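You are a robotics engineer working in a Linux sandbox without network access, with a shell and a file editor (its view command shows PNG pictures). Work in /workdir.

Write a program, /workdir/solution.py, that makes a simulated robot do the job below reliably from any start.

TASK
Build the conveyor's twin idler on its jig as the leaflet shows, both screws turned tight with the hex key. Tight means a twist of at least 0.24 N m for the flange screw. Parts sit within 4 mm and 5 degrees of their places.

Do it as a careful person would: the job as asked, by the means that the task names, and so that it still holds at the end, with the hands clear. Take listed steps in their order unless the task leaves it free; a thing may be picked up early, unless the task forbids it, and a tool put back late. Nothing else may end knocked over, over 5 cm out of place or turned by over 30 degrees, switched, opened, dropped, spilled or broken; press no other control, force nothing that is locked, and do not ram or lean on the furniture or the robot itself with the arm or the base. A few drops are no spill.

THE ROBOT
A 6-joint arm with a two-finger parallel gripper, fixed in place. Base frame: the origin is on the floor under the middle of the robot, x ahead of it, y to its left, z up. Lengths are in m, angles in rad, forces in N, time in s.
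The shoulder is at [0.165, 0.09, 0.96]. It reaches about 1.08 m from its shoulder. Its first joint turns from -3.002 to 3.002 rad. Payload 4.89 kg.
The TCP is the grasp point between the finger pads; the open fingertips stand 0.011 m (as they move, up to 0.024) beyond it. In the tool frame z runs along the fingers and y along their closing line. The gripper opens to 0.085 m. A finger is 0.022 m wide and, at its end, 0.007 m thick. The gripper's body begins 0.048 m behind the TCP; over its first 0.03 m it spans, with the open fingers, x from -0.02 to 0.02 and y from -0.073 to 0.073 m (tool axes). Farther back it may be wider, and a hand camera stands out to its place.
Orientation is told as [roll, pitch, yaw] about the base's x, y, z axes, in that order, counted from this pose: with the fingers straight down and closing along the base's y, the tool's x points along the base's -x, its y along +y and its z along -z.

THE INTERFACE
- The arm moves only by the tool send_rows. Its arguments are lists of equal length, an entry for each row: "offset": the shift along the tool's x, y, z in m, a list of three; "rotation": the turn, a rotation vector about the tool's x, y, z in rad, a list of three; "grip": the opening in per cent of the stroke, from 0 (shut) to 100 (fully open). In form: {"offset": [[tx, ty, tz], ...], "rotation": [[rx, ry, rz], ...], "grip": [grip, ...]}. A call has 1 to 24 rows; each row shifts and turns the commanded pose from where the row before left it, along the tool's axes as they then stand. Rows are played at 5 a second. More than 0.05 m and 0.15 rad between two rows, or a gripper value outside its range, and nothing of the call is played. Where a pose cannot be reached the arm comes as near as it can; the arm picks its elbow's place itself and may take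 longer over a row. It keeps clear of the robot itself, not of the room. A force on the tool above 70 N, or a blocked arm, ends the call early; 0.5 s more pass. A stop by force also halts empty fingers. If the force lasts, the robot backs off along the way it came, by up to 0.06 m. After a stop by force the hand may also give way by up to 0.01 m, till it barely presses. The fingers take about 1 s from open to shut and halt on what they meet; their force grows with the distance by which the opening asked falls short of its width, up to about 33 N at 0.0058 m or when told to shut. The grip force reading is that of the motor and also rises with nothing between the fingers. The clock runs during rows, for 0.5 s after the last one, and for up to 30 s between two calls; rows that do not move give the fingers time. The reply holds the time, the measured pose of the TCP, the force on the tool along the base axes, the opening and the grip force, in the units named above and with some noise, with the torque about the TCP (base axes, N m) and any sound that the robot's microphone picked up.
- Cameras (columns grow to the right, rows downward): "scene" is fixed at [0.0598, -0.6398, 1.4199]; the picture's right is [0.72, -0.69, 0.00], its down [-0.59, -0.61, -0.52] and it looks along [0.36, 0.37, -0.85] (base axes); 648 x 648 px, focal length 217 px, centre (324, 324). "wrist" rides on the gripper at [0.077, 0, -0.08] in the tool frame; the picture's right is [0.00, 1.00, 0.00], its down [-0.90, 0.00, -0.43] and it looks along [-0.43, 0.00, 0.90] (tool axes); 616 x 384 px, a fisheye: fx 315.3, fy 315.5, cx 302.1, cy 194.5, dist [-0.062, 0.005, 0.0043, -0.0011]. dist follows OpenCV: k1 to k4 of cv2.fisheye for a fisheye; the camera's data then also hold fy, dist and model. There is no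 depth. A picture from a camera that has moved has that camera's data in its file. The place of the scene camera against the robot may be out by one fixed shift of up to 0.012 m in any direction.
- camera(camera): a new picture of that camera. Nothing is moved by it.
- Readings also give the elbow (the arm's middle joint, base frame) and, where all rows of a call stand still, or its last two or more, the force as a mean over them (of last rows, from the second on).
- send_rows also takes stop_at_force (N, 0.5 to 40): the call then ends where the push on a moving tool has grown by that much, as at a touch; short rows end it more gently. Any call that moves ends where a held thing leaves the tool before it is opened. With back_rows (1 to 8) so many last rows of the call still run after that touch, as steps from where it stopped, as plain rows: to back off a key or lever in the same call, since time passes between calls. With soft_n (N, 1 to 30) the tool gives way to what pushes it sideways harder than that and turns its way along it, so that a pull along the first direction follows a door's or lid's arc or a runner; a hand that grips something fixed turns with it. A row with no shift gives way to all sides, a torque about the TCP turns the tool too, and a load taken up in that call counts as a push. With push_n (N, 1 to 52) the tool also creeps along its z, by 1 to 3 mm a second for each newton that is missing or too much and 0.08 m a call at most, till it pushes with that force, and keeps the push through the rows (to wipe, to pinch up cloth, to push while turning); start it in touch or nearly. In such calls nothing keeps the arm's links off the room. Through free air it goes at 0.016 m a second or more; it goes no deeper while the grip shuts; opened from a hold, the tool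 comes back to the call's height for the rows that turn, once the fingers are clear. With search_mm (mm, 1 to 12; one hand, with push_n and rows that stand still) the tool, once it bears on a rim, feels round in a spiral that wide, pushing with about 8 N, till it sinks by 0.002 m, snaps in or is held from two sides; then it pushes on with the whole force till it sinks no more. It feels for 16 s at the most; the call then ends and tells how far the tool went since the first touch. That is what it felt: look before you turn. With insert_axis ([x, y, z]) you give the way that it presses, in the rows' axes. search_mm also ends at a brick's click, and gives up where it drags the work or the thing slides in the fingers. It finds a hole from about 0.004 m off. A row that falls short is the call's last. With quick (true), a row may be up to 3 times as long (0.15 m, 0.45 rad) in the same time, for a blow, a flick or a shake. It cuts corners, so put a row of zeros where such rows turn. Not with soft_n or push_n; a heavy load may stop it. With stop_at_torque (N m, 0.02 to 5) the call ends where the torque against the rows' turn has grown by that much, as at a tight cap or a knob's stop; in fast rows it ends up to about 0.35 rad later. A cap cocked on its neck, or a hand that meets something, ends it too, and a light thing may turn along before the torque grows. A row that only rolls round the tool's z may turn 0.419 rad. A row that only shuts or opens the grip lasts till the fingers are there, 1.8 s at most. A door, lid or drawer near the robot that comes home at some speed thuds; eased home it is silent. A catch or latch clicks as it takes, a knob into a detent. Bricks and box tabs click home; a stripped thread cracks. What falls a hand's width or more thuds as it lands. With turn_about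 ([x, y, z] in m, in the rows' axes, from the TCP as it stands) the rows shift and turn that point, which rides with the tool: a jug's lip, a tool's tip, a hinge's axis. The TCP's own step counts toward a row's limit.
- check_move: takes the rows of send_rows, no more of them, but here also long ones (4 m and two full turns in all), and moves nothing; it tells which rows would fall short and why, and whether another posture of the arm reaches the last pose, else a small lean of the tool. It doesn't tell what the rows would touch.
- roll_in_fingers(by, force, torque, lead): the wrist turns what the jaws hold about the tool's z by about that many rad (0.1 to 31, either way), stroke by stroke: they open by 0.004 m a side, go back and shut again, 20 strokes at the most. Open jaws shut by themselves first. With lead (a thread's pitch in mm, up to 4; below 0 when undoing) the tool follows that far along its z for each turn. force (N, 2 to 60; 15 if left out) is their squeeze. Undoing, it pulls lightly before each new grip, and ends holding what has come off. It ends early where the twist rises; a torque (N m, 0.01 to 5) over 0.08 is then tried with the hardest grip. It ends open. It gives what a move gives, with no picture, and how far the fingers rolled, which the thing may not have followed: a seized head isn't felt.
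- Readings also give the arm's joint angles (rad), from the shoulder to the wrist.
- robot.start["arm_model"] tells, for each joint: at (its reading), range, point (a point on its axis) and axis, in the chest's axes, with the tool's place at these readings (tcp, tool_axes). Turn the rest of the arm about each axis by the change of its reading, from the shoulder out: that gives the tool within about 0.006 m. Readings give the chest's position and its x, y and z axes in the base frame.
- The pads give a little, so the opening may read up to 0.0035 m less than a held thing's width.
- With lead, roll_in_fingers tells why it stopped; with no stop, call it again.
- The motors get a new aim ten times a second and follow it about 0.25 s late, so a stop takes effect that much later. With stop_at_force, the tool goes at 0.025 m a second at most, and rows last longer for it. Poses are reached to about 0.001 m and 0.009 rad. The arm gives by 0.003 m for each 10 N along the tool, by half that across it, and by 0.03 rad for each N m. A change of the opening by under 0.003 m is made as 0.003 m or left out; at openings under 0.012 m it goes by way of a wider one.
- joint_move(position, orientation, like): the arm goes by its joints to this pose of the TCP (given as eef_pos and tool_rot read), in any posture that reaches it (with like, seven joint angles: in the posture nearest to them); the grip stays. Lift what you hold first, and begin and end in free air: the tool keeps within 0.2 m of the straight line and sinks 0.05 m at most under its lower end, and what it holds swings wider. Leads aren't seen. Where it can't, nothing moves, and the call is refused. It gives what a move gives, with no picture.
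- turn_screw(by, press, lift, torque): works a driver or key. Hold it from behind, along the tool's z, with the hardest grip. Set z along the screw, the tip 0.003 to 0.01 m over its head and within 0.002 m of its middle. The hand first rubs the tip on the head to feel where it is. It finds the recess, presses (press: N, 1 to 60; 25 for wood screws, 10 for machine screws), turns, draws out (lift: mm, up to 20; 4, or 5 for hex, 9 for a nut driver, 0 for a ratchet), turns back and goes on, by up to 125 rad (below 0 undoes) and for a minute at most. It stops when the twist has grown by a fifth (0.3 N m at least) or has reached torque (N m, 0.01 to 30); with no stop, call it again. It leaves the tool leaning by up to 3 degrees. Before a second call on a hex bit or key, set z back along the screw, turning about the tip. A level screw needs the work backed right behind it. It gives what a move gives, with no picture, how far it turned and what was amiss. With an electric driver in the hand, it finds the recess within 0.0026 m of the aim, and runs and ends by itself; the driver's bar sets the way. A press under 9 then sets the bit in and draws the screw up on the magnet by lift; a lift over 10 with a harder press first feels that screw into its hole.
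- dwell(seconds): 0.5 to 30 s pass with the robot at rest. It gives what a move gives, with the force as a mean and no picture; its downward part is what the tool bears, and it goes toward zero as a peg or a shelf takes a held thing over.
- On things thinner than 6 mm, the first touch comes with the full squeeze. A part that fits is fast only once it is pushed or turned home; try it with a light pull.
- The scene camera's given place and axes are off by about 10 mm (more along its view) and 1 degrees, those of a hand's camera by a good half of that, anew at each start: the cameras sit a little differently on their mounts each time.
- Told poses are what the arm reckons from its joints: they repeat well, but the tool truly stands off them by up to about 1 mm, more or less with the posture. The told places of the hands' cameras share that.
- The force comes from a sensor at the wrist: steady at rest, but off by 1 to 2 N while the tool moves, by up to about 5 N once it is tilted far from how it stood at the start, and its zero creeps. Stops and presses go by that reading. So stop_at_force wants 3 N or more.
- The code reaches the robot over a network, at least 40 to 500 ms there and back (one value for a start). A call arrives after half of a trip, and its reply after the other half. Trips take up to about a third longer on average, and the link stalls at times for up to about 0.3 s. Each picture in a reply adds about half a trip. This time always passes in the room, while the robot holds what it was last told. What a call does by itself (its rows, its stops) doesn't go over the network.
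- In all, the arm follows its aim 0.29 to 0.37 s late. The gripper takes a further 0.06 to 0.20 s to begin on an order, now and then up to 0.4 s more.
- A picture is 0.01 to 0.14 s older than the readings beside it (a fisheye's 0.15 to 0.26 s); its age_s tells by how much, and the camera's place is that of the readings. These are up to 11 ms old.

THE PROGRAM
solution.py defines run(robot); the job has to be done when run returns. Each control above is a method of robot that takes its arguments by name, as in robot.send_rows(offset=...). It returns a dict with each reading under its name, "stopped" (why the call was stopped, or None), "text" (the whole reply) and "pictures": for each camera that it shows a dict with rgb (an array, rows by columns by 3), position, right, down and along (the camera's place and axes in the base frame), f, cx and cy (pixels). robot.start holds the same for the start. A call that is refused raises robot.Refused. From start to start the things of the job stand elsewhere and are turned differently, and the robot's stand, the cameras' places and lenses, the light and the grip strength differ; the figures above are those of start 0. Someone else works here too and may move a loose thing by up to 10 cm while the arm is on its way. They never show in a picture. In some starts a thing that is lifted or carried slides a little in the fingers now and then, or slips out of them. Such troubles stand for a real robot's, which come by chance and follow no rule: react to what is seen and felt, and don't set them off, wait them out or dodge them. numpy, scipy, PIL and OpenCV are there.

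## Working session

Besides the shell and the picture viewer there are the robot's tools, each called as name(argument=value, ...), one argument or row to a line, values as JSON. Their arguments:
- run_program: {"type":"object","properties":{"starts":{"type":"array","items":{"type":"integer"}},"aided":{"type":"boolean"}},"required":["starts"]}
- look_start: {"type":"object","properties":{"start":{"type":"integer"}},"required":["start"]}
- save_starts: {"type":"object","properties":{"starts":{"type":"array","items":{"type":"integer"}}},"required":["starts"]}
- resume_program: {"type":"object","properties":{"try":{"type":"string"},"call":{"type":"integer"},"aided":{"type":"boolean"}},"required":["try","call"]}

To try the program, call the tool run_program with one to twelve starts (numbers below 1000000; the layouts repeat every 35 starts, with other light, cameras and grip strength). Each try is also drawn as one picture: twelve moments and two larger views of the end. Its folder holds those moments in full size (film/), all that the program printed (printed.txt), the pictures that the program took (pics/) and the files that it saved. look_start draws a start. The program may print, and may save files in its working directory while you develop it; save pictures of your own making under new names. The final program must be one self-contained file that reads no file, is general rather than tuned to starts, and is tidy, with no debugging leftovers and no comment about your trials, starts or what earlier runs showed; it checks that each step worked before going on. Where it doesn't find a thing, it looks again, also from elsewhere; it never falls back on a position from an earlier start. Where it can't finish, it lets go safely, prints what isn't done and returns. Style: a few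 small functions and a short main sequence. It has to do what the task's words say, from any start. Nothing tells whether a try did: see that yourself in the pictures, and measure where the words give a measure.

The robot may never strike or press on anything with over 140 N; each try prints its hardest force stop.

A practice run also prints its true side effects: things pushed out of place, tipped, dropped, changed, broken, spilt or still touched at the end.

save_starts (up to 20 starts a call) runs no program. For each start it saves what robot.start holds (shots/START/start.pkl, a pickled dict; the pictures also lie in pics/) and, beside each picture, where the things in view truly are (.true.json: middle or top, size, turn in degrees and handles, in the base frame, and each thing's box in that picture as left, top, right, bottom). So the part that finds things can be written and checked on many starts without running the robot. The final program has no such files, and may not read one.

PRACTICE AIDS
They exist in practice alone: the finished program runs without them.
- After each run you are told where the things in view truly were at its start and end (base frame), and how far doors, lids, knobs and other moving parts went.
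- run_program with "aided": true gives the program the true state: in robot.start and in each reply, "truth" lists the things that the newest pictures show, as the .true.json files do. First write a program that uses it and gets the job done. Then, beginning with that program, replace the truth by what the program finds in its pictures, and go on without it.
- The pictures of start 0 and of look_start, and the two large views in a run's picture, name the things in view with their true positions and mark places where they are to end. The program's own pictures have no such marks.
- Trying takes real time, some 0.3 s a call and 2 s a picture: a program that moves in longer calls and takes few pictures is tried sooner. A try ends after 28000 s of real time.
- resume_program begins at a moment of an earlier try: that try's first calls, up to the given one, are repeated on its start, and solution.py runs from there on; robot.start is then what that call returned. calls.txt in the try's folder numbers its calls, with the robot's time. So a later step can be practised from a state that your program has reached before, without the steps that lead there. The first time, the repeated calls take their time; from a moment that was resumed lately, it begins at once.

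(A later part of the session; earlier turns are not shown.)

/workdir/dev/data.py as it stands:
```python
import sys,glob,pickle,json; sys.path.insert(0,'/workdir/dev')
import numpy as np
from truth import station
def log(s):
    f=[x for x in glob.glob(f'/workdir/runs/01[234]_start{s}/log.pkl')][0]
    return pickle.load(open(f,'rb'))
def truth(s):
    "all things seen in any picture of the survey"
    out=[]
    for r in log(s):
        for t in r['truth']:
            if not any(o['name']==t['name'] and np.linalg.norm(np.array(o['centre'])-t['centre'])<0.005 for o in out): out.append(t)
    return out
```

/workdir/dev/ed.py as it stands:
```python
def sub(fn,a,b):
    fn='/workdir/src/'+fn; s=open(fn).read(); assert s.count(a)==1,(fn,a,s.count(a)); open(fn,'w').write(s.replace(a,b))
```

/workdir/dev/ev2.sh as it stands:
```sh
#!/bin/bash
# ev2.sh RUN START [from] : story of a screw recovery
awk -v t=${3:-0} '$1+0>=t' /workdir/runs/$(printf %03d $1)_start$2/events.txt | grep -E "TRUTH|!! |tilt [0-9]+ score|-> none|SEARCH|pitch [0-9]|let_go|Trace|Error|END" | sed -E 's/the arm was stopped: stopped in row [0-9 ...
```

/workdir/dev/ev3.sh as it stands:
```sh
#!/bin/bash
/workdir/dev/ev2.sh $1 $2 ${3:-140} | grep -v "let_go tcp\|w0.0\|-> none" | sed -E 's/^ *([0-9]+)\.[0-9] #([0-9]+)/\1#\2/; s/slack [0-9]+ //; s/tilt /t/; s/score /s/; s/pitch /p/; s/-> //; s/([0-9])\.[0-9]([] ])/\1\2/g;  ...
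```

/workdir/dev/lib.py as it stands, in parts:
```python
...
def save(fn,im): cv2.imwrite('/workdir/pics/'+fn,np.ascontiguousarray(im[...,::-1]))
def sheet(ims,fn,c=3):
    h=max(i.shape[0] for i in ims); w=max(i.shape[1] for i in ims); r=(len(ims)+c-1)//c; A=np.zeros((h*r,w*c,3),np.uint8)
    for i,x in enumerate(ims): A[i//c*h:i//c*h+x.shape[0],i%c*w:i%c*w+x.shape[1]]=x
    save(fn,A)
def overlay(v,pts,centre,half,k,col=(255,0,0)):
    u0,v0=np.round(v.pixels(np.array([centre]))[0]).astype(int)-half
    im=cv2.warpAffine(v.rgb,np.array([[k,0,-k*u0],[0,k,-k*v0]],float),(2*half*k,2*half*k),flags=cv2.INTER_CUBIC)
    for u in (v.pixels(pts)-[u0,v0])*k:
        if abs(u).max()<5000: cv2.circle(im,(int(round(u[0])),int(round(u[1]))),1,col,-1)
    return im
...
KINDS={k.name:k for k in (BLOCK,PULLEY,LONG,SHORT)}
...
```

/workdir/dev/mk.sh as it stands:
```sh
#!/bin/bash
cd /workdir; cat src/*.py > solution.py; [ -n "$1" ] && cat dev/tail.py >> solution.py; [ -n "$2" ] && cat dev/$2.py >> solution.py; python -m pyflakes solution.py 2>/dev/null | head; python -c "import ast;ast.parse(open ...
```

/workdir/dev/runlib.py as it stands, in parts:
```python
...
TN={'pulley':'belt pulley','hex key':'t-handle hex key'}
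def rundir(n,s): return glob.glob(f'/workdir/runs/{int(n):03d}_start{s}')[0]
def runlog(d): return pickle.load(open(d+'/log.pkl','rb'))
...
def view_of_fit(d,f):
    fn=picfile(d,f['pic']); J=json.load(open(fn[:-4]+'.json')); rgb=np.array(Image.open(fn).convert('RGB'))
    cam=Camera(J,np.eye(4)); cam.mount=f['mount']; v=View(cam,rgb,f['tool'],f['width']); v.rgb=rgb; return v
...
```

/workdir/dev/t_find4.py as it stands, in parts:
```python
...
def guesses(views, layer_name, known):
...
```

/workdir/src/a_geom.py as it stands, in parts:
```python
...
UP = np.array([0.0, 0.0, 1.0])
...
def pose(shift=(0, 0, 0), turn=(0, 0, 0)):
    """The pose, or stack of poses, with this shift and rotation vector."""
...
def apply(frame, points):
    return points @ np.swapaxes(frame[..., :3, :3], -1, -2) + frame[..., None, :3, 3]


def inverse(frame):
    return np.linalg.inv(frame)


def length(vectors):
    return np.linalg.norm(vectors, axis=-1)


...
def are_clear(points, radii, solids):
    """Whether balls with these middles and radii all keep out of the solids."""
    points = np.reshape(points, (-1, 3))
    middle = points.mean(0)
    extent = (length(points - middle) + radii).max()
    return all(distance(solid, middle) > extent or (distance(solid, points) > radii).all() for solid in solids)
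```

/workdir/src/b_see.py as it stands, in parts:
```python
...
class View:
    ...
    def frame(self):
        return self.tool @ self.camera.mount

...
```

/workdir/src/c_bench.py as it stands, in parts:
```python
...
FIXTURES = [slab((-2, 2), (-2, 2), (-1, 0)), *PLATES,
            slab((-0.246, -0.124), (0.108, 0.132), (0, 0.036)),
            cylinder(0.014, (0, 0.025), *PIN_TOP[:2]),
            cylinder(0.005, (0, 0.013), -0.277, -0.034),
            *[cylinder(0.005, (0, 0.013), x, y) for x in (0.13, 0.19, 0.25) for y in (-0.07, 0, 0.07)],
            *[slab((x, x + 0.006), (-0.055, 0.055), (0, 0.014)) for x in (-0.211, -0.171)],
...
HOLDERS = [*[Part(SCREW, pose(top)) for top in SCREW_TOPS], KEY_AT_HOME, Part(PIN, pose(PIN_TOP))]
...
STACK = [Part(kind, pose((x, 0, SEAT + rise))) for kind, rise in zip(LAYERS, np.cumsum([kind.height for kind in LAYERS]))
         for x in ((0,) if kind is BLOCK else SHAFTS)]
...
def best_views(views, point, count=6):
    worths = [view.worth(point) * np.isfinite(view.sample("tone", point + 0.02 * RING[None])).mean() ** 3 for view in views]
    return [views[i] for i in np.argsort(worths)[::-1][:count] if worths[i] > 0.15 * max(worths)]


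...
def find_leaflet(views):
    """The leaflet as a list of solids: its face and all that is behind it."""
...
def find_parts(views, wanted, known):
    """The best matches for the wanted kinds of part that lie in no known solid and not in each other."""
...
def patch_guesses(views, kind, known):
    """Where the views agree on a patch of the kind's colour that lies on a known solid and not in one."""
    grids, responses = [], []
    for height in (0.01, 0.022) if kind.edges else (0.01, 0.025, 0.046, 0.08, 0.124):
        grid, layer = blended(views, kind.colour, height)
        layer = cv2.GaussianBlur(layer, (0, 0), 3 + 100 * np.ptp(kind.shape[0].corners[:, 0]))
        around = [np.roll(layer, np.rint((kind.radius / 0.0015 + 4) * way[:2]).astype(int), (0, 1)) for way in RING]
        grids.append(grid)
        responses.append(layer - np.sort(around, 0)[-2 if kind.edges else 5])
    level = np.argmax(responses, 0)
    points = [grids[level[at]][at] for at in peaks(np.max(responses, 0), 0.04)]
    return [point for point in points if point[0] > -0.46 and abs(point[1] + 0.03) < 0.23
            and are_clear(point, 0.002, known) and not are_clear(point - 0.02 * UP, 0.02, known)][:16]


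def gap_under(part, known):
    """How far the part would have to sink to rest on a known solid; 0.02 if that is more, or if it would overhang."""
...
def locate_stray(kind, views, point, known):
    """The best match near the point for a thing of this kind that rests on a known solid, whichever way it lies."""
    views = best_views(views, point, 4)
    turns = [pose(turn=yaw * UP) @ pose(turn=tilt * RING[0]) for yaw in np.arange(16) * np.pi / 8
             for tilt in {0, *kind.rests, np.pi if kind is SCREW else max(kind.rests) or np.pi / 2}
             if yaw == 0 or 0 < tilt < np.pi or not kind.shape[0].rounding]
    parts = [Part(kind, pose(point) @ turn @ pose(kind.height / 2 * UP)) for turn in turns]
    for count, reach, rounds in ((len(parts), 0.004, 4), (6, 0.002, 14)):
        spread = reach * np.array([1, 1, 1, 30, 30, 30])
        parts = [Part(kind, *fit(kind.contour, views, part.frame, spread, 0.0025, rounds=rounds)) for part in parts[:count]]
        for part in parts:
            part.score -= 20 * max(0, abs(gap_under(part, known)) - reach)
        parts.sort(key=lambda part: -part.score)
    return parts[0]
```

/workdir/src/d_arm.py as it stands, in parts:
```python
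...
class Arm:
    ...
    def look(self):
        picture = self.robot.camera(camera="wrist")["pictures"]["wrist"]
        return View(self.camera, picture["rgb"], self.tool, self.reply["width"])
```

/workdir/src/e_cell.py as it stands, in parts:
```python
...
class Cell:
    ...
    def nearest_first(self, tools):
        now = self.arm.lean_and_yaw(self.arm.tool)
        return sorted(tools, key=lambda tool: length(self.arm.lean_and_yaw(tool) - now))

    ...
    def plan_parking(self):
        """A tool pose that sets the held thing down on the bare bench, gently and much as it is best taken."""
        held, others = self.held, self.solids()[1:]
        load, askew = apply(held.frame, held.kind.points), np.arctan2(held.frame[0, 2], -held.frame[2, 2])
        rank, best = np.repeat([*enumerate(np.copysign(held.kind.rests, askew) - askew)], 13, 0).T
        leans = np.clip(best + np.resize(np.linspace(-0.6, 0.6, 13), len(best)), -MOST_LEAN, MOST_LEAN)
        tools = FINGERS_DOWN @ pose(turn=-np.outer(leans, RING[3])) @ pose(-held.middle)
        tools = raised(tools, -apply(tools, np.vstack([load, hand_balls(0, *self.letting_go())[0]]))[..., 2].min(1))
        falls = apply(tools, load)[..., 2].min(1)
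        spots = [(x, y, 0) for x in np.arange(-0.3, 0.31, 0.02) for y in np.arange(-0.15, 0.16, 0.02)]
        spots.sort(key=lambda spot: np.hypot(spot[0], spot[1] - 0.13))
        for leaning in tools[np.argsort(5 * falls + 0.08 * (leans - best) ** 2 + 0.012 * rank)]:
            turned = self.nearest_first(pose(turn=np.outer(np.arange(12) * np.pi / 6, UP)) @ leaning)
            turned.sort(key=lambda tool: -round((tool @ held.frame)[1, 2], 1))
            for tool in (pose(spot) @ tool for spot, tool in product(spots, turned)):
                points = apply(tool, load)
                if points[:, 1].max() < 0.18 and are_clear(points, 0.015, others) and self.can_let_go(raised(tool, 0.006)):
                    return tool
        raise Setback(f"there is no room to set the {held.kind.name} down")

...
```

```bash
cd /workdir && for s in 24 26; do echo == $s; dev/ev3.sh 28 $s | cut -c1-130 | tail -42; done
```

```text
== 24
1225#721 [-1 110 10] t57 s0.75
1238#727 S at [-0 109 10] t57 p92 w 12
1253#736 let_go S at [2 111 12] tcp[-1 109 32] w13.2
1278#755 [-0 111 11 ] t56 s0.74
1292#761 S at [-0 110 11 ] t56 p92 w 12
1307#770 let_go S at [2 111 12] tcp[-3 108 33] w13.2
1332#789 [-1 111 11] t58 s0.75
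1515#887 [-1 111 10] t57 s0.75
1528#893 S at [-1 110 10] t57 p92 w 12
1543#902 let_go S at [2 111 12] tcp[-3 108 32] w12.8
1568#921 [-0 109 11] t58 s0.75
1582#927 S at [-0 108 11] t58 p92 w 12
1597#936 let_go S at [2 111 13 ] tcp[-3 108 32] w13.2
1623#955 [-0 111 10] t56 s0.74
1636#961 S at [-0 111 10] t56 p92 w 12
1651#970 let_go S at [1 110 12] tcp[-3 107 32] w12.8
1677#989 [-1 108 11 ] t57 s0.75
1690#995 S at [-1 108 11 ] t57 p92 w 12
1706#1004 let_go S at [2 112 12] tcp[-2 109 32] w13.2
1732#1023 [-0 112 10] t58 s0.75
1745#1029 S at [-0 112 10] t58 p92 w 12
1760#1038 let_go S at [2 111 12] tcp[-3 108 32] w12.8
1786#1057 [-0 109 10] t57 s0.76
1799#1063 S at [-0 108 10] t57 p92 w 12
1815#1072 let_go S at [2 111 11] tcp[-2 108 32] w13.2
1839#1090 [-1 111 10] t57 s0.75
2026#1192 [-1 110 10] t58 s0.74
2039#1198 S at [-0 110 10] t58 p92 w 12
2054#1207 let_go S at [2 112 12] tcp[-2 109 32] w12.8
2080#1226 [-1 110 10] t58 s0.74
2093#1232 S at [-0 110 10] t58 p92 w 12
2108#1241 let_go S at [1 111 12] tcp[-3 108 32] w12.8
2134#1260 [-0 110 10] t57 s0.75
2146#1266 S at [-0 109 10] t57 p92 w 12
2163#1275 let_go S at [0 132 12] tcp[0 126 32] w13.2
2191#1294 [-1 128 11 ] t58 s0.76
2208#1306 S at [-0 126 11 ] t58 p6 w 12
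2225#1315 let_go S at [-139 120 42] tcp[-139 116 62] w12.8
2232#1321 S at [-140 120 41] t0 p0 w 12
2248#1330 let_go S at [-180 120 44 ] tcp[-180 120 63 ] w11.6
2260#1338 END cycle
2260#1338 END
== 26
155#88 S at [-180 120 41] t0 p0 w 12
170#96 TRUTH [([-181, 120, 34], 0)]
282#170 END cycle
301#174 S at [-180 120 41] t0 p0 w 12
317#184 TRUTH [([-143, 77, 8], 58)]
515#285 [-145 82 11] t58 s0.76
526#290 S at [-145 83 11] t58 p86 w 12
543#299 let_go S at [0 132 11] tcp[0 128 32] w11.7
570#316 [1 127 11] t60 s0.78
582#322 S at [1 125 11] t60 p11 w 12
600#331 let_go S at [-139 119 42] tcp[-138 113 63 ] w11.7
608#337 S at [-140 120 41] t0 p0 w 12
625#346 let_go S at [-179 119 43] tcp[-180 119 62] w12.9
639#354 END cycle
644#359 S at [-180 120 41] t0 p0 w 12
660#369 TRUTH [([-150, 84, 10], 180)]
930#505 !! ('NOGRASP
1124#607 [-242 -75 15] t170 s0.36
1187#640 [-303 -15 18] t177 s0.36
1187#640 [-242 -75 15] t170 s0.36
1196#645 S at [-243 -74 15] t170 p117 w 8
1470#783 [-302 -17 21] t160 s0.42
1484#792 S at [-299 -21 21] t160 p111 w 8
1718#913 [114 135 96 ] t164 s0.37
1790#923 S at [114 138 96 ] t164 p157 w 21
1806#931 let_go S at [1 131 5] tcp[1 113 27] w17.5
1835#950 [-1 119 13] t49 s0.63
1848#956 S at [-1 119 13] t49 p0 w 12
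2046#1059 [6 129 13] t49 s0.62
2059#1065 S at [5 129 13] t49 p0 w 12
2264#1170 [12 141 6 ] t175 s0.62
2281#1181 S at [9 146 6 ] t175 p123 w 8
2482#1283 [11 139 14] t9 s0.63
2492#1288 S at [11 137 14] t9 p0 w 12
2698#1393 [7 138 6] t176 s0.62
2712#1399 S at [7 139 6] t176 p128 w 8
2717#1401 !! ('MISS S') tcp[-1 130 37 ] w16.4
2917#1502 [7 140 5] t177 s0.61
2931#1508 S at [7 141 5] t177 p128 w 8
2936#1510 !! ('MISS S') tcp[-0 132 37] w16.4
2936#1510 END ('too many setbacks')
2936#1510 END
```

```bash
cd /workdir && dev/ev3.sh 28 25 | cut -c1-110 | awk -F'#' '{print}' | grep -n "TRUTH\|END\|!!\|p[0-9]" | tail -45; echo; dev/ev3.sh 28 23 | cut -c1-110 | grep "TRUTH\|END\|!!\|p[0-9]" | tail -30; awk '$1>660 && $1<1000' runs/028_start26/events.txt | cut -c1-160 | grep -v "view\|travel" | head -20
```

```text
1:142#97 S at [-180 120 41] t0 p0 w 12
2:156#108 TRUTH []
4:337#212 S at [-110 72 15] t2 p0 w 12
6:357#227 S at [-140 120 41] t0 p0 w 12
8:383#244 END cycle
9:388#249 S at [-180 120 41] t0 p0 w 12
10:401#259 TRUTH [([-121, 80, 9], 0)]
12:584#363 S at [-119 80 16] t13 p0 w 12
14:605#378 S at [-140 120 41] t0 p0 w 12
16:632#395 END cycle
17:636#400 S at [-180 120 41] t0 p0 w 12
18:649#410 TRUTH [([-131, -29, 15], 125)]
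20:829#513 S at [-135 -34 11] t126 p94 w 8
23:876#546 S at [-19 109 5] t126 p94 w 8
26:925#578 S at [-31 115 3] t168 p117 w 8
29:974#611 S at [-18 109 5] t125 p94 w 8
32:1023#645 S at [-19 110 5] t124 p94 w 8
35:1072#678 S at [-15 106 10 ] t58 p86 w 12
39:1293#811 S at [-17 114 10] t59 p86 w 12
42:1352#856 S at [-14 106 10] t59 p6 w 12
45:1382#874 S at [-140 120 41] t0 p0 w 12
47:1408#891 END cycle
48:1413#896 S at [-180 120 41] t0 p0 w 12
49:1426#904 TRUTH []
51:1653#1038 !! ('NOGRASP
53:2784#1703 !! ('the S is not where it was') tcp[-160 -121 81] w20.9
54:3016#1837 !! ('NOGRASP
55:3421#2070 END ('too many setbacks')
56:3421#2070 END

693#446 S at [-140 120 41] t0 p0 w 12
720#463 END cycle
725#468 S at [-180 120 41] t0 p0 w 12
740#479 TRUTH [([-94, 62, 9], 0)]
919#586 S at [-95 61 16] t16 p0 w 12
944#603 S at [-140 120 41] t0 p0 w 12
971#620 END cycle
976#625 S at [-180 120 41] t0 p0 w 12
990#635 TRUTH [([-58, 111, 7], 58)]
1170#745 S at [-62 106 10] t59 p92 w 12
1233#781 S at [-40 130 11] t58 p92 w 12
1285#821 S at [-39 131 11] t58 p11 w 12
1307#836 S at [-140 120 41] t0 p0 w 12
1334#853 END cycle
1339#858 S at [-180 120 41] t0 p0 w 12
1351#866 TRUTH [([-132, 122, 42], 63)]
1528#973 S at [-138 120 44] t65 p92 w 12
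1580#1012 S at [-40 131 11] t59 p11 w 12
1601#1027 S at [-140 120 41] t0 p0 w 12
1628#1044 END cycle
1633#1049 S at [-180 120 41] t0 p0 w 12
1647#1060 TRUTH [([-182, 1, 16], 143)]
1882#1200 S at [-179 -4 12] t136 p106 w 8
1943#1236 S at [-38 128 6] t125 p94 w 8
1994#1270 S at [-41 127 11] t59 p11 w 12
2176#1380 S at [-42 105 11] t59 p92 w 12
2230#1414 S at [-38 131 11] t58 p11 w 12
2255#1429 S at [-140 120 41] t0 p0 w 12
2282#1446 END cycle
2282#1446 END
  660.4 #369    TRUTH [([36, 0, 121], 0), ([-150, 84, 10], 180)]
  660.4 #369  free_hand 
  662.7 #370   let_go flange screw at [-120.2   80.1  143.8] tcp[-120.4   80.1  162.4] F[-0.3, -0.3, -0.4] w0.0
  666.0 #372  feel_top 
  676.2 #378   -> top of flange screw None
  676.2 #378  survey 
  765.7 #438  take_stock 
  765.7 #438   feel_top 
  792.6 #445    -> top of flange screw None
  792.6 #445   feel_top 
  804.2 #451    -> top of flange screw None
  804.2 #451   find_stray flange screw
  804.2 #451    examine 
  861.9 #469     -> none
  861.9 #469    examine 
  898.6 #488     -> none
  898.6 #488    examine 
  930.2 #505     -> none
  930.2 #505    -> none
  930.2 #505   -> bea[-245 -114   10]0.75 bea[-297   20   13]0.74 lon[-171 -133   10]0.81 lon[ 51 -41  16]0.80 pul[-79 103   7]0.80 pul[143  41  13]0.79 pul[220
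```

```bash
cd /workdir/dev && cat t_y2.py t_exam.py; sed -n 1,200p lib.py | head -60
```

```text
from lib import *
np.set_printoptions(suppress=True,linewidth=200)
c=fake_cell(24); arm=c.arm; c.loose=[]
def at(tool,w):
    T=arm.bench@tool; arm.reply=dict(arm.reply,eef_pos=T[:3,3],tool_rot=Rotation.from_matrix((T@FINGERS_DOWN)[:3,:3]).as_euler('xyz'),width=w)
def screw(x,y,tilt,yaw,base=0):
    F=pose((x,y,0),yaw*UP)@pose(turn=np.radians(tilt)*RING[0]); return Part(SCREW,raised(F,base-apply(F,SCREW.points)[:,2].min()))
deg=lambda F:round(np.degrees(np.arccos(np.clip(F[2,2],-1,1))))
for x,y,tilt,yaw,b in [(0,.12,0,0,0),(0,.12,60,0,0),(0,.12,60,3,0),(0,.12,125,0,0),(0,.12,125,3,0),(0,.12,125,1.5,0),(0,.12,180,0,0),(0,.12,60,1.5,0),(0,.12,168,1.5,0),(0,.12,89,1.5,0),(-.153,.123,60,1.5,.036),(-.16,.12,180,0,.036)]:
    p=screw(x,y,tilt,yaw,b); c.loose=[p]; c.held=None; c.placed={*HOLDERS[2:],*STACK}; t0=time.time(); g=c.plan_grasp([p]); s=f'{x} {y} {tilt} {yaw}: '
    if g is None:
        r=c.plan_shove(p); print(s,'no grasp; shove',r and (np.round(1000*r[0][:3,3]),np.round(1000*r[1][:3,3]),round(tilt_of(r[0]),2)),f'{time.time()-t0:.0f}s'); continue
    c.held=Part(SCREW,inverse(g.tool)@p.frame); c.loose=[]; at(lifted(g),g.width-0.001); t=c.plan_parking(); F=t@c.held.frame
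    print(s,'w',round(1000*g.width),'pitch',180-deg(c.held.frame),'tip-axis',np.round(1000*(apply(c.held.frame,np.array([[0,0,z] for z in ((0,-0.006) if g.width>0.01 else (-0.008,-0.02))]))[:,[0,2]]-[0,0.024])).astype(int).tolist(),'slack',round(1000*(g.opening-g.width)),'lean',round(tilt_of(g.tool),2),'park tilt',deg(F),'fall',round(1000*apply(F,SCREW.points)[:,2].min(),1),f'{time.time()-t0:.0f}s')
# overlay of locate_stray on the four views from a given picture number on
from runlib import *
import sys
np.set_printoptions(suppress=True,linewidth=200)
d=rundir(sys.argv[1],sys.argv[2]); K=[k for k in KINDS.values() if sys.argv[3] in k.name][0]; clock=float(sys.argv[4]); F=[]; t=0
for x in runlog(d):
    if x[0]=='call' and x[3]['clock']: t=x[3]['clock']
    if x[0]=='view' and t<=clock: F.append(x[1])
F=F[-4:]; V=[view_of_fit(d,f) for f in F]; aim=V[-1].tool[:3,3]+0.1*V[-1].tool[:3,2]; p,t=true_centre(F[-1],K.name,aim)
r=locate_stray(K,V,aim,FIXTURES); print(r.score,np.round(1000*centre_of(K,r.frame),1),np.degrees(np.arccos(r.frame[2,2])),'true',p is not None and (np.round(1000*p,1),t['tilt']))
sheet([overlay(v,contour_pts(K,r.frame,v),aim,*((40,3) if K.depth<0.05 else (120,1))) for v in V],'look.png',4)
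import sys,glob; sys.path.insert(0,'/workdir/dev')
for f in sorted(glob.glob('/workdir/src/*.py')): exec(compile(open(f).read(),f,'exec'))
from data import *
import time
def T_of(pR):
    T=np.eye(4); T[:3,3],T[:3,:3]=pR; return T
def true_bench(s):
    O,a,_=station(s); return pose([*O,0.72],a*UP)
def load(s,bench=None):
    L=log(s); cam=Camera(L[0]['pictures']['wrist'],T_of(L[0]['tool'])); B=np.eye(4) if bench is None else inverse(bench)
    V=[View(cam,r['pictures']['wrist']['rgb'],B@T_of(r['tool']),r['width']) for r in L]
    for v,r in zip(V,L): v.rgb=r['pictures']['wrist']['rgb']
    return cam,V
def save(fn,im): cv2.imwrite('/workdir/pics/'+fn,np.ascontiguousarray(im[...,::-1]))
def sheet(ims,fn,c=3):
    h=max(i.shape[0] for i in ims); w=max(i.shape[1] for i in ims); r=(len(ims)+c-1)//c; A=np.zeros((h*r,w*c,3),np.uint8)
    for i,x in enumerate(ims): A[i//c*h:i//c*h+x.shape[0],i%c*w:i%c*w+x.shape[1]]=x
    save(fn,A)
def overlay(v,pts,centre,half,k,col=(255,0,0)):
    u0,v0=np.round(v.pixels(np.array([centre]))[0]).astype(int)-half
    im=cv2.warpAffine(v.rgb,np.array([[k,0,-k*u0],[0,k,-k*v0]],float),(2*half*k,2*half*k),flags=cv2.INTER_CUBIC)
    for u in (v.pixels(pts)-[u0,v0])*k:
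        if abs(u).max()<5000: cv2.circle(im,(int(round(u[0])),int(round(u[1]))),1,col,-1)
    return im
def loadc(s,fitted=False):
    m,F=pickle.load(open(f'/workdir/cache/cal{s}.pkl','rb')); B=true_bench(s)@(F if fitted else np.eye(4))
    cam,V=load(s,B); cam.mount=m; return cam,V[2:]
KINDS={k.name:k for k in (BLOCK,PULLEY,LONG,SHORT)}
class Fake:
    def __init__(s,st): s.start=pickle.load(open(f'/workdir/shots/{st}/start.pkl','rb'))
def fake_cell(s):
    arm=Arm(Fake(s)); arm.bench=true_bench(s); a=station(s)[1]
    arm.can_go=lambda *T: all(wrap(arm.posture(t).heading+a)>-1.93 for t in T)
    c=Cell(arm); foot,P=pickle.load(open(f'/workdir/cache/parts{s}.pkl','rb'))
    c.leaflet=[Solid(foot@CARD, box((-0.214, 0.214), (-0.305, 0.03), (-0.14, 0.008)))]; c.loose=[Part(KINDS[n],F,sc) for n,F,sc in P]; return c
```

```bash
cd /workdir/dev && cat t_stray.py runlib.py; grep -n "def \|_ev(" tail.py | cut -c1-170 | head -50
```

```text
from runlib import *
np.set_printoptions(suppress=True,linewidth=200)
def group(d,tag):
    F=[x[1] for x in runlog(d) if x[0]=='view' and x[1]['tag']==tag]; return F,[view_of_fit(d,f) for f in F]
def strays(d):
    out=[]
    for tag in sorted({x[1]['tag'] for x in runlog(d) if x[0]=='view' and x[1]['tag'].startswith('close')}):
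        name=tag.split(' ',2)[2]; K=[k for k in KINDS.values() if TN.get(k.name,k.name)==name][0]
        F,V=group(d,tag); 
        if not F: continue
        aim=V[0].tool[:3,3]+0.1*V[0].tool[:3,2]; p,t=true_centre(F[0],K.name,aim)
        if p is not None and not (t['tilt']<10): out.append((K,p,t,V))
    return out
if __name__=='__main__':
  ims=[]
  for s in map(int,sys.argv[2:]):
    d=rundir(sys.argv[1],s); _,S=group(d,'survey'); known=FIXTURES+find_leaflet(S)
    P=find_parts(S,[p.kind for p in STACK],known); known=known+[x for p in P for x in p.solids]
    print(s,'parts',len(P),[(p.kind.name[:2],round(p.score,2)) for p in P if p.score<0.5])
    G={}
    for K,p,t,V in strays(d):
        if K not in G:
            t0=time.time(); G[K]=[locate_stray(K,S,g,known) for g in patch_guesses(S,K,known)]; print('  ',K.name,' '.join(f"{q.score:.2f}@{np.round(1000*q.middle).astype(int)}".replace('[ ','[') for q in sorted(G[K],key=lambda q:-q.score)[:5]),f'{time.time()-t0:.0f}s')
        q=min(G[K],key=lambda q:length(centre_of(K,q.frame)-p),default=None)
        if q is None: print('    none'); continue
        r=locate_stray(K,V,q.middle,known); tl=lambda q:round(np.degrees(np.arccos(q.frame[2,2])))
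        print('     true',np.round(1000*p),t['tilt'],'| far #',G[K].index(q),f'{q.score:.2f}',np.round(1000*(centre_of(K,q.frame)-p)),tl(q),f'| close {r.score:.2f}',np.round(1000*(centre_of(K,r.frame)-p),1),tl(r))
        ims+=[overlay(v,contour_pts(K,r.frame,v),p,*((40,3) if K.depth<0.05 else (120,1))) for v in V[:3]]
  sheet(ims,f'look{sys.argv[2]}.png',6)
from lib import *
import os
from PIL import Image
KINDS.update({k.name:k for k in (SCREW,KEY,PIN)})
TN={'pulley':'belt pulley','hex key':'t-handle hex key'}
def rundir(n,s): return glob.glob(f'/workdir/runs/{int(n):03d}_start{s}')[0]
def runlog(d): return pickle.load(open(d+'/log.pkl','rb'))
def picfile(d,n):
    F=sorted(glob.glob(d+'/pics/*_wrist.png'),key=lambda f:int(os.path.basename(f).split('_')[0])); return F[n]
def view_of_fit(d,f):
    fn=picfile(d,f['pic']); J=json.load(open(fn[:-4]+'.json')); rgb=np.array(Image.open(fn).convert('RGB'))
    cam=Camera(J,np.eye(4)); cam.mount=f['mount']; v=View(cam,rgb,f['tool'],f['width']); v.rgb=rgb; return v
def true_of(f,frame=None):
    k=KINDS[f['kind']]; mid=Part(k,f['guess'] if frame is None else frame).middle
    T=[(apply(inverse(f['bench']),np.array([t['centre']]))[0],t) for t in f['truth'] or [] if t['name']==TN.get(k.name,k.name)]
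    return min(T,key=lambda t:length(t[0]-mid),default=(None,None))
def show_fit(d,f,half=75,k=3):
    v=view_of_fit(d,f); K=KINDS[f['kind']]
    return overlay(v,apply(f['frame'],K.model[:,:3]),Part(K,f['guess']).middle,half,k)
def contour_pts(K,frame,v):
    p,_,_=K.contour.seen_from((inverse(frame)@v.frame)[:3,3]); return apply(frame,p)
def true_centre(f,name,near):
    T=[(apply(inverse(f['bench']),np.array([t['centre']]))[0],t) for t in f['truth'] or [] if t['name']==TN.get(name,name)]
    return min(T,key=lambda t:length(t[0]-near),default=(None,None))
def centre_of(K,F): return F[:3,3]-F[:3,2]*K.depth/2
6:def _ev(*a):
9:    def __init__(s, r): s._r = r; s.start = r.start
10:    def __getattr__(s, n):
13:        def g(**k):
27:                        _ev("   TRUE in hand err", _mm(e), "tilt", t["tilt"], f"(thought {np.degrees(tilt_of(inverse(c.arm.bench) @ T @ c.held.frame)):.0f})", "z", rou
29:            if r.get("sound"): _ev("SOUND", r["sound"])
30:            if n in ("roll_in_fingers", "turn_screw") or "search_mm" in k: _ev(n, (r["stopped"] or "")[:90] if n == "send_rows" else [l for l in r["text"].split("\n") 
34:def _mm(v): return np.round(1000 * np.asarray(v), 1)
35:def _state():
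38:def _wrap(name, before=None, after=None):
41:    def g(*a, **k):
42:        _ev(name, before(*a, **k) if before else ""); _S["depth"] += 1
45:            _ev("!!", repr(e), _state()); raise
47:        if after: _ev(" ->", after(r, *a))
51:def fit(model, views, frame, spread, blur=0.002, axes=None, rounds=14):
58:        _ev(f"fit pic{_S['pics']} score {r[1]:.2f} shift{_mm((d - g)[:3, 3])} tilt {np.degrees(tilt_of(g)):.0f}>{np.degrees(tilt_of(d)):.0f}")
60:def _g(r, *a):
71:def _s(s): _ev("SEARCH from", _state()); _search(s); _ev("  to", _state())
72:def _r(s, angle, *a, **k):
74:    _ev("stroke" if k else "roll", round(angle, 2), r, f"roll {s.posture(s.tool).roll:.2f}", s.reply["torque"], _state())
76:def _l(s):
82:def Cell(arm):
85:def run(robot):
88:    except Exception: _ev(_tb.format_exc()); raise
90:        _ev("END"); _LOG.append(("end", _S["cell"].arm.bench, _S["cell"].arm.camera.mount, robot.camera(camera="scene").get("truth"), robot.camera(camera="wrist").get(
```

```bash
cd /workdir/dev && cat > t_lost.py <<'EOF'
# replays find_stray's first stage on the survey that ended last before a clock: t_lost.py RUN START kind clock
from runlib import *
import sys
np.set_printoptions(suppress=True,linewidth=200)
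d=rundir(sys.argv[1],sys.argv[2]); K=[k for k in KINDS.values() if sys.argv[3] in k.name][0]; clock=float(sys.argv[4]); F=[]; t=0
for x in runlog(d):
    if x[0]=='call' and x[3]['clock']: t=x[3]['clock']
    if x[0]=='view' and t<=clock: F.append(x[1])
F=F[-int(sys.argv[5]) if len(sys.argv)>5 else -15:]; S=[view_of_fit(d,f) for f in F]
T={tuple(np.round(1000*apply(inverse(f['bench']),np.array([t['centre']]))[0]).astype(int).tolist())+(t['tilt'],) for f in F for t in f['truth'] or [] if t['name']==TN.get(K.name,K.name)}
print('true',T)
known=FIXTURES+find_leaflet(S); P=find_parts(S,[p.kind for p in STACK],known); known=known+[x for p in P+HOLDERS[2:] if p.kind is not K for x in p.solids]
G=patch_guesses(S,K,known); print('patches',[np.round(1000*g).astype(int).tolist() for g in G])
Q=[locate_stray(K,S,g,known) for g in G]
print(' '.join(f"{q.score:.2f}@{np.round(1000*q.middle).astype(int)}t{np.degrees(np.arccos(q.frame[2,2])):.0f}".replace('[ ','[') for q in sorted(Q,key=lambda q:-q.score)[:6]))
ims=[]
for p in T:
    if p[2]<100:
        p=np.array(p[:3])/1000; ims+=[overlay(v,p[None],p,50,3) for v in best_views(S,p,4)]
if ims: sheet(ims,'look.png',4)
EOF
export OMP_NUM_THREADS=1; python t_lost.py 28 26 screw 766; cp ../pics/look.png ../pics/look26.png; awk '$1>1426 && $1<1560' ../runs/028_start25/events.txt | grep "survey\|take_stock"; python t_lost.py 28 25 screw 1535; python -c "
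from PIL import Image
a=Image.open('../pics/look26.png');b=Image.open('../pics/look.png');c=Image.new('RGB',(max(a.width,b.width),a.height+b.height));c.paste(a,(0,0));c.paste(b,(0,a.height));c.save('../pics/look.png')"
```

```text
true {(-150, 84, 10, 180), (36, 0, 121, 0)}
patches [[34, -1, 124], [-6, -222, 80], [-41, -217, 80], [-27, -222, 80], [-299, -18, 25], [294, -87, 46], [-6, -196, 46], [-279, -21, 10], [-54, -195, 46], [-300, 57, 25], [-276, 60, 25], [-252, 108, 25], [28, -19, 80], [-249, 126, 25], [-27, -199, 46], [-36, -198, 46]]
0.69@[37   1 118]t174 0.48@[307 -103    8]t66 0.45@[36  -6 124]t76 0.34@[-300   58   20]t156 0.34@[-305  -20   22]t139 0.27@[-276   62   31]t11
 1439.9 #913  survey 
 1514.4 #974  take_stock 
true set()
patches [[9, -228, 80], [36, -1, 124], [-24, -217, 80], [-9, -223, 80], [-161, -112, 25], [16, -201, 46], [-32, -193, 46], [-17, -199, 46], [-252, 107, 25], [-180, 87, 10], [-251, 126, 25], [34, -22, 80], [-153, -43, 10], [-302, 51, 25], [-143, 119, 46], [-162, 102, 25]]
0.66@[36   1 118]t175 0.39@[-160 -113   29]t65 0.31@[-301   49   23]t61 0.23@[-132  122   39]t130 0.20@[-169   96   25]t37 0.19@[  9 -236   68]t130
```

View /workdir/pics/look26.png

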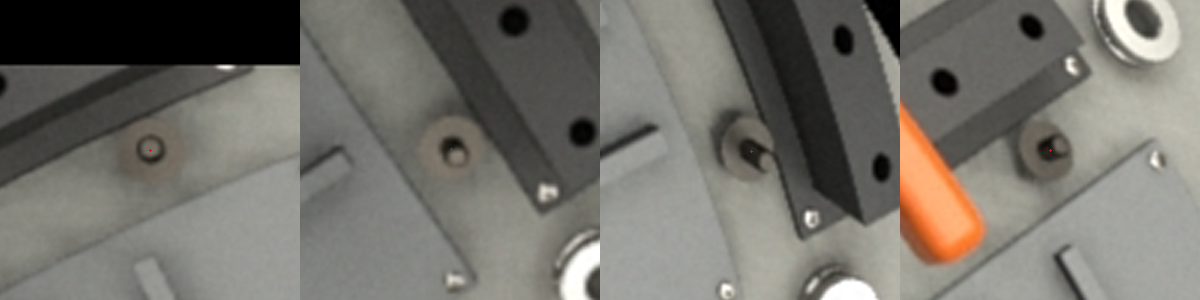

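```bash
cd /workdir/dev && export OMP_NUM_THREADS=1 && python - <<'EOF'
from ed import sub
sub('c_bench.py', "and not are_clear(point - 0.02 * UP, 0.02, known)][:16]", "and not are_clear(point - 0.02 * UP, 0.02, known)][:40]")
EOF
time python t_lost.py 28 26 screw 766
```

```text
true {(-150, 84, 10, 180), (36, 0, 121, 0)}
patches [[34, -1, 124], [-6, -222, 80], [-41, -217, 80], [-27, -222, 80], [-299, -18, 25], [294, -87, 46], [-6, -196, 46], [-279, -21, 10], [-54, -195, 46], [-300, 57, 25], [-276, 60, 25], [-252, 108, 25], [28, -19, 80], [-249, 126, 25], [-27, -199, 46], [-36, -198, 46], [-152, 84, 10], [-243, -78, 25], [-359, 65, 10], [-182, 120, 46], [-357, -142, 10], [-144, 120, 46], [-357, -246, 10], [-357, -94, 10], [-357, 15, 10], [-357, -190, 10], [-357, -48, 10], [-357, -213, 10], [-357, 119, 10], [141, 41, 25], [-171, -129, 25], [-164, -204, 46], [-21, 5, 124], [-359, 150, 10], [139, 135, 25], [-90, -193, 46], [-159, 102, 25], [52, -213, 124], [-357, 182, 10], [-123, 95, 46]]
0.69@[37   1 118]t174 0.48@[307 -103    8]t66 0.45@[36  -6 124]t76 0.37@[-240  -71   25]t63 0.34@[-300   58   20]t156 0.34@[-305  -20   22]t139
real	1m27.801s
user	1m26.748s
sys	0m0.527s
```

```bash
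cd /workdir/dev && export OMP_NUM_THREADS=1 && python - <<'EOF'
from ed import sub
sub('c_bench.py', "0.02, known)][:40]", "0.02, known)][:24]")
sub('c_bench.py', "part.score -= 20 * max(0, abs(gap_under(part, known)) - reach)", "part.score -= (gap_under(part, known) / (0.012 + 3 * reach)) ** 2")
sub('e_cell.py', """        spots.sort(key=lambda spot: np.hypot(spot[0], spot[1] - 0.13))
        for leaning in tools[np.argsort(5 * falls + 0.08 * (leans - best) ** 2 + 0.012 * rank)]:
            turned = self.nearest_first(pose(turn=np.outer(np.arange(12) * np.pi / 6, UP)) @ leaning)
            turned.sort(key=lambda tool: -round((tool @ held.frame)[1, 2], 1))
            for tool in (pose(spot) @ tool for spot, tool in product(spots, turned)):
""", """        for leaning in tools[np.argsort(5 * falls + 0.08 * (leans - best) ** 2 + 0.012 * rank)]:
            turned = self.nearest_first(pose(turn=np.outer(np.arange(12) * np.pi / 6, UP)) @ leaning)
            facing = (turned @ held.frame)[:, 1, 2].round(1)  # best near the front edge, with its top to the robot
            costs = length(spots - (0, 0.13, 0))[:, None] - 0.3 * facing
            for tool in np.vstack(pose(spots)[:, None] @ turned)[np.argsort(costs, None, "stable")]:
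""")
sub('e_cell.py', "spots = [(x, y, 0) for x in np.arange(-0.3, 0.31, 0.02) for y in np.arange(-0.15, 0.16, 0.02)]", "spots = np.array(list(product(np.arange(-0.3, 0.31, 0.02), np.arange(-0.15, 0.16, 0.02), [0])))")
EOF
python t_y2.py | cut -c1-150; cd .. ; sed -n 1,95p dev/tail.py | cut -c1-220 | sed -n '9,32p;60,95p'
```

```text
0 0.12 0 0:  w 12 pitch 0 tip-axis [[0, -5], [0, 1]] slack 15 lean 0.0 park tilt 54 fall -0.0 1s
0 0.12 60 0:  w 12 pitch 92 tip-axis [[6, -4], [12, -4]] slack 15 lean 0.55 park tilt 60 fall 0.0 1s
0 0.12 60 3:  w 12 pitch 6 tip-axis [[0, -4], [0, 2]] slack 12 lean 0.95 park tilt 60 fall 0.0 0s
0 0.12 125 0:  w 8 pitch 94 tip-axis [[-13, -4], [-1, -5]] slack 12 lean 0.54 park tilt 77 fall 0.7 1s
0 0.12 125 3:  w 8 pitch 94 tip-axis [[13, -4], [1, -5]] slack 12 lean 0.54 park tilt 77 fall 0.7 1s
0 0.12 125 1.5:  w 8 pitch 94 tip-axis [[-13, -4], [-1, -5]] slack 12 lean 0.54 park tilt 77 fall 0.7 1s
0 0.12 180 0:  w 8 pitch 128 tip-axis [[13, 1], [3, -6]] slack 12 lean 0.9 park tilt 125 fall -0.0 1s
0 0.12 60 1.5:  w 12 pitch 92 tip-axis [[6, -4], [12, -4]] slack 15 lean 0.55 park tilt 60 fall 0.0 1s
0 0.12 168 1.5:  w 8 pitch 123 tip-axis [[-13, 1], [-3, -5]] slack 12 lean 0.88 park tilt 125 fall -0.0 1s
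0 0.12 89 1.5:  w 8 pitch 94 tip-axis [[-13, -4], [-1, -5]] slack 12 lean 0.09 park tilt 77 fall 0.7 1s
-0.153 0.123 60 1.5:  w 12 pitch 6 tip-axis [[0, -4], [0, 2]] slack 12 lean 0.95 park tilt 60 fall -0.0 0s
-0.16 0.12 180 0:  w 8 pitch 128 tip-axis [[-13, 1], [-3, -6]] slack 12 lean 0.9 park tilt 125 fall 0.0 1s
    def __init__(s, r): s._r = r; s.start = r.start
    def __getattr__(s, n):
        f = getattr(s._r, n)
        if n == 'Refused': return f
        def g(**k):
            r = f(**k)
            if n == "camera": _S["pics"] += 1; _S["truth"] = r.get("truth")
            keep = {q: r.get(q) for q in ("clock", "eef_pos", "tool_rot", "wrist_force", "mean force", "torque", "width", "stopped", "sound")}
            if n not in ("send_rows", "camera", "dwell"): keep["text"] = r["text"]
            c = _S["cell"]
            if c and c.held and r.get("truth") and r.get("eef_pos") is not None:
                nm = {"pulley": "belt pulley", "hex key": "t-handle hex key"}.get(c.held.kind.name, c.held.kind.name)
                T = pose(r["eef_pos"], Rotation.from_euler("xyz", r["tool_rot"]).as_rotvec()) @ FINGERS_DOWN
                ts = [(apply(inverse(T), np.array([t["centre"]]))[0], t) for t in r["truth"] if t["name"] == nm]
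                if ts:
                    p, t = min(ts, key=lambda x: length(x[0])); keep["inhand"] = (nm, p, t["tilt"], t["yaw"], T)
                    e = p - (c.held.frame[:3, 3] - c.held.frame[:3, 2] * c.held.kind.depth / 2); k0 = _S.get("slide")
                    if k0 is None or k0[0] is not c.held or length(e - k0[1]) > 0.0016 or abs(t["tilt"] - k0[2]) > 2:
                        _ev("   TRUE in hand err", _mm(e), "tilt", t["tilt"], f"(thought {np.degrees(tilt_of(inverse(c.arm.bench) @ T @ c.held.frame)):.0f})", "z", round(1000 * (r["eef_pos"][2] - 0.72))); _S["slide"] = (
            _LOG.append(("call", n, {q: v for q, v in k.items() if q not in ("offset", "rotation", "grip")}, keep))
            if r.get("sound"): _ev("SOUND", r["sound"])
            if n in ("roll_in_fingers", "turn_screw") or "search_mm" in k: _ev(n, (r["stopped"] or "")[:90] if n == "send_rows" else [l for l in r["text"].split("\n") if not l.startswith(("chest", "elbow", "joint", "cloc
            return r
        return g
def _g(r, *a):
    H = inverse(r.tool) @ r.part.frame
    return f"{r.part.kind.name} at {_mm(r.part.middle)} tilt {np.degrees(np.arccos(r.part.frame[2, 2].clip(-1, 1))):.0f} pitch {np.degrees(np.arccos(-H[2, 2].clip(-1, 1))):.0f} slack {1000 * (r.opening - r.width):.0f} w 
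_wrap("reach_for", None, _g); _wrap("pick"); _wrap("park"); _wrap("survey"); _wrap("tighten", None, lambda *a: _state()); _wrap("run_down"); _wrap("free_hand")
_wrap("insert", lambda c, aim, *a: f"{c.held.kind.name} {_mm(aim.frame[:3, 3])}", None)
_wrap("let_go", lambda c: (f"{c.held.kind.name} at {_mm((c.arm.tool @ c.held.frame)[:3, 3])} " if c.held else "") + _state())
_wrap("examine", None, lambda r, c, k: "none" if r is None else f"{_mm(r.middle)} tilt {np.degrees(np.arccos(r.frame[2, 2].clip(-1, 1))):.0f} score {r.score:.2f}")
_wrap("feel_top", None, lambda r, c, aim: f"top of {aim.kind.name} {r and _mm(r)}")
_wrap("find_stray", lambda c, k: k.name, lambda r, c, k: "none" if r is None else f"{_mm(r.middle)} tilt {np.degrees(np.arccos(r.frame[2, 2].clip(-1, 1))):.0f} score {r.score:.2f}")
_wrap("take_stock", None, lambda r, c: " ".join(f"{p.kind.name[:3]}{_mm(p.middle).round().astype(int)}{p.score:.2f}" for p in c.loose))
_search, _roll, _look = Arm.search, Arm.roll, Arm.look
def _s(s): _ev("SEARCH from", _state()); _search(s); _ev("  to", _state())
def _r(s, angle, *a, **k):
    r = _roll(s, angle, *a, **k)
    _ev("stroke" if k else "roll", round(angle, 2), r, f"roll {s.posture(s.tool).roll:.2f}", s.reply["torque"], _state())
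    return r
def _l(s):
    v = _look(s); c = _S["cell"]
    _LOG.append(("view", dict(tag=_S.get("tag", ""), pic=_S["pics"], tool=v.tool, width=s.reply["width"], truth=_S["truth"], bench=s.bench, mount=s.camera.mount, held=c.held and (c.held.kind.name, c.held.frame.copy()))))
    return v
Arm.search, Arm.roll, Arm.look = _s, _r, _l
_Cell = Cell
def Cell(arm):
    _S["cell"] = _Cell(arm); return _S["cell"]
_run = run
def run(robot):
    r = _Robot(robot)
    try: _run(r)
    except Exception: _ev(_tb.format_exc()); raise
    finally:
        _ev("END"); _LOG.append(("end", _S["cell"].arm.bench, _S["cell"].arm.camera.mount, robot.camera(camera="scene").get("truth"), robot.camera(camera="wrist").get("truth")))
        _pickle.dump(_LOG, open("log.pkl", "wb"))
_wrap("shove", lambda c, p: f"{p.kind.name} {_mm(p.middle)} pitch 0", lambda r, c, p: "shoved, pitch 0 " + _state())
```

```bash
cd /workdir && dev/mk.sh dev
```

```text
1416 solution.py
```

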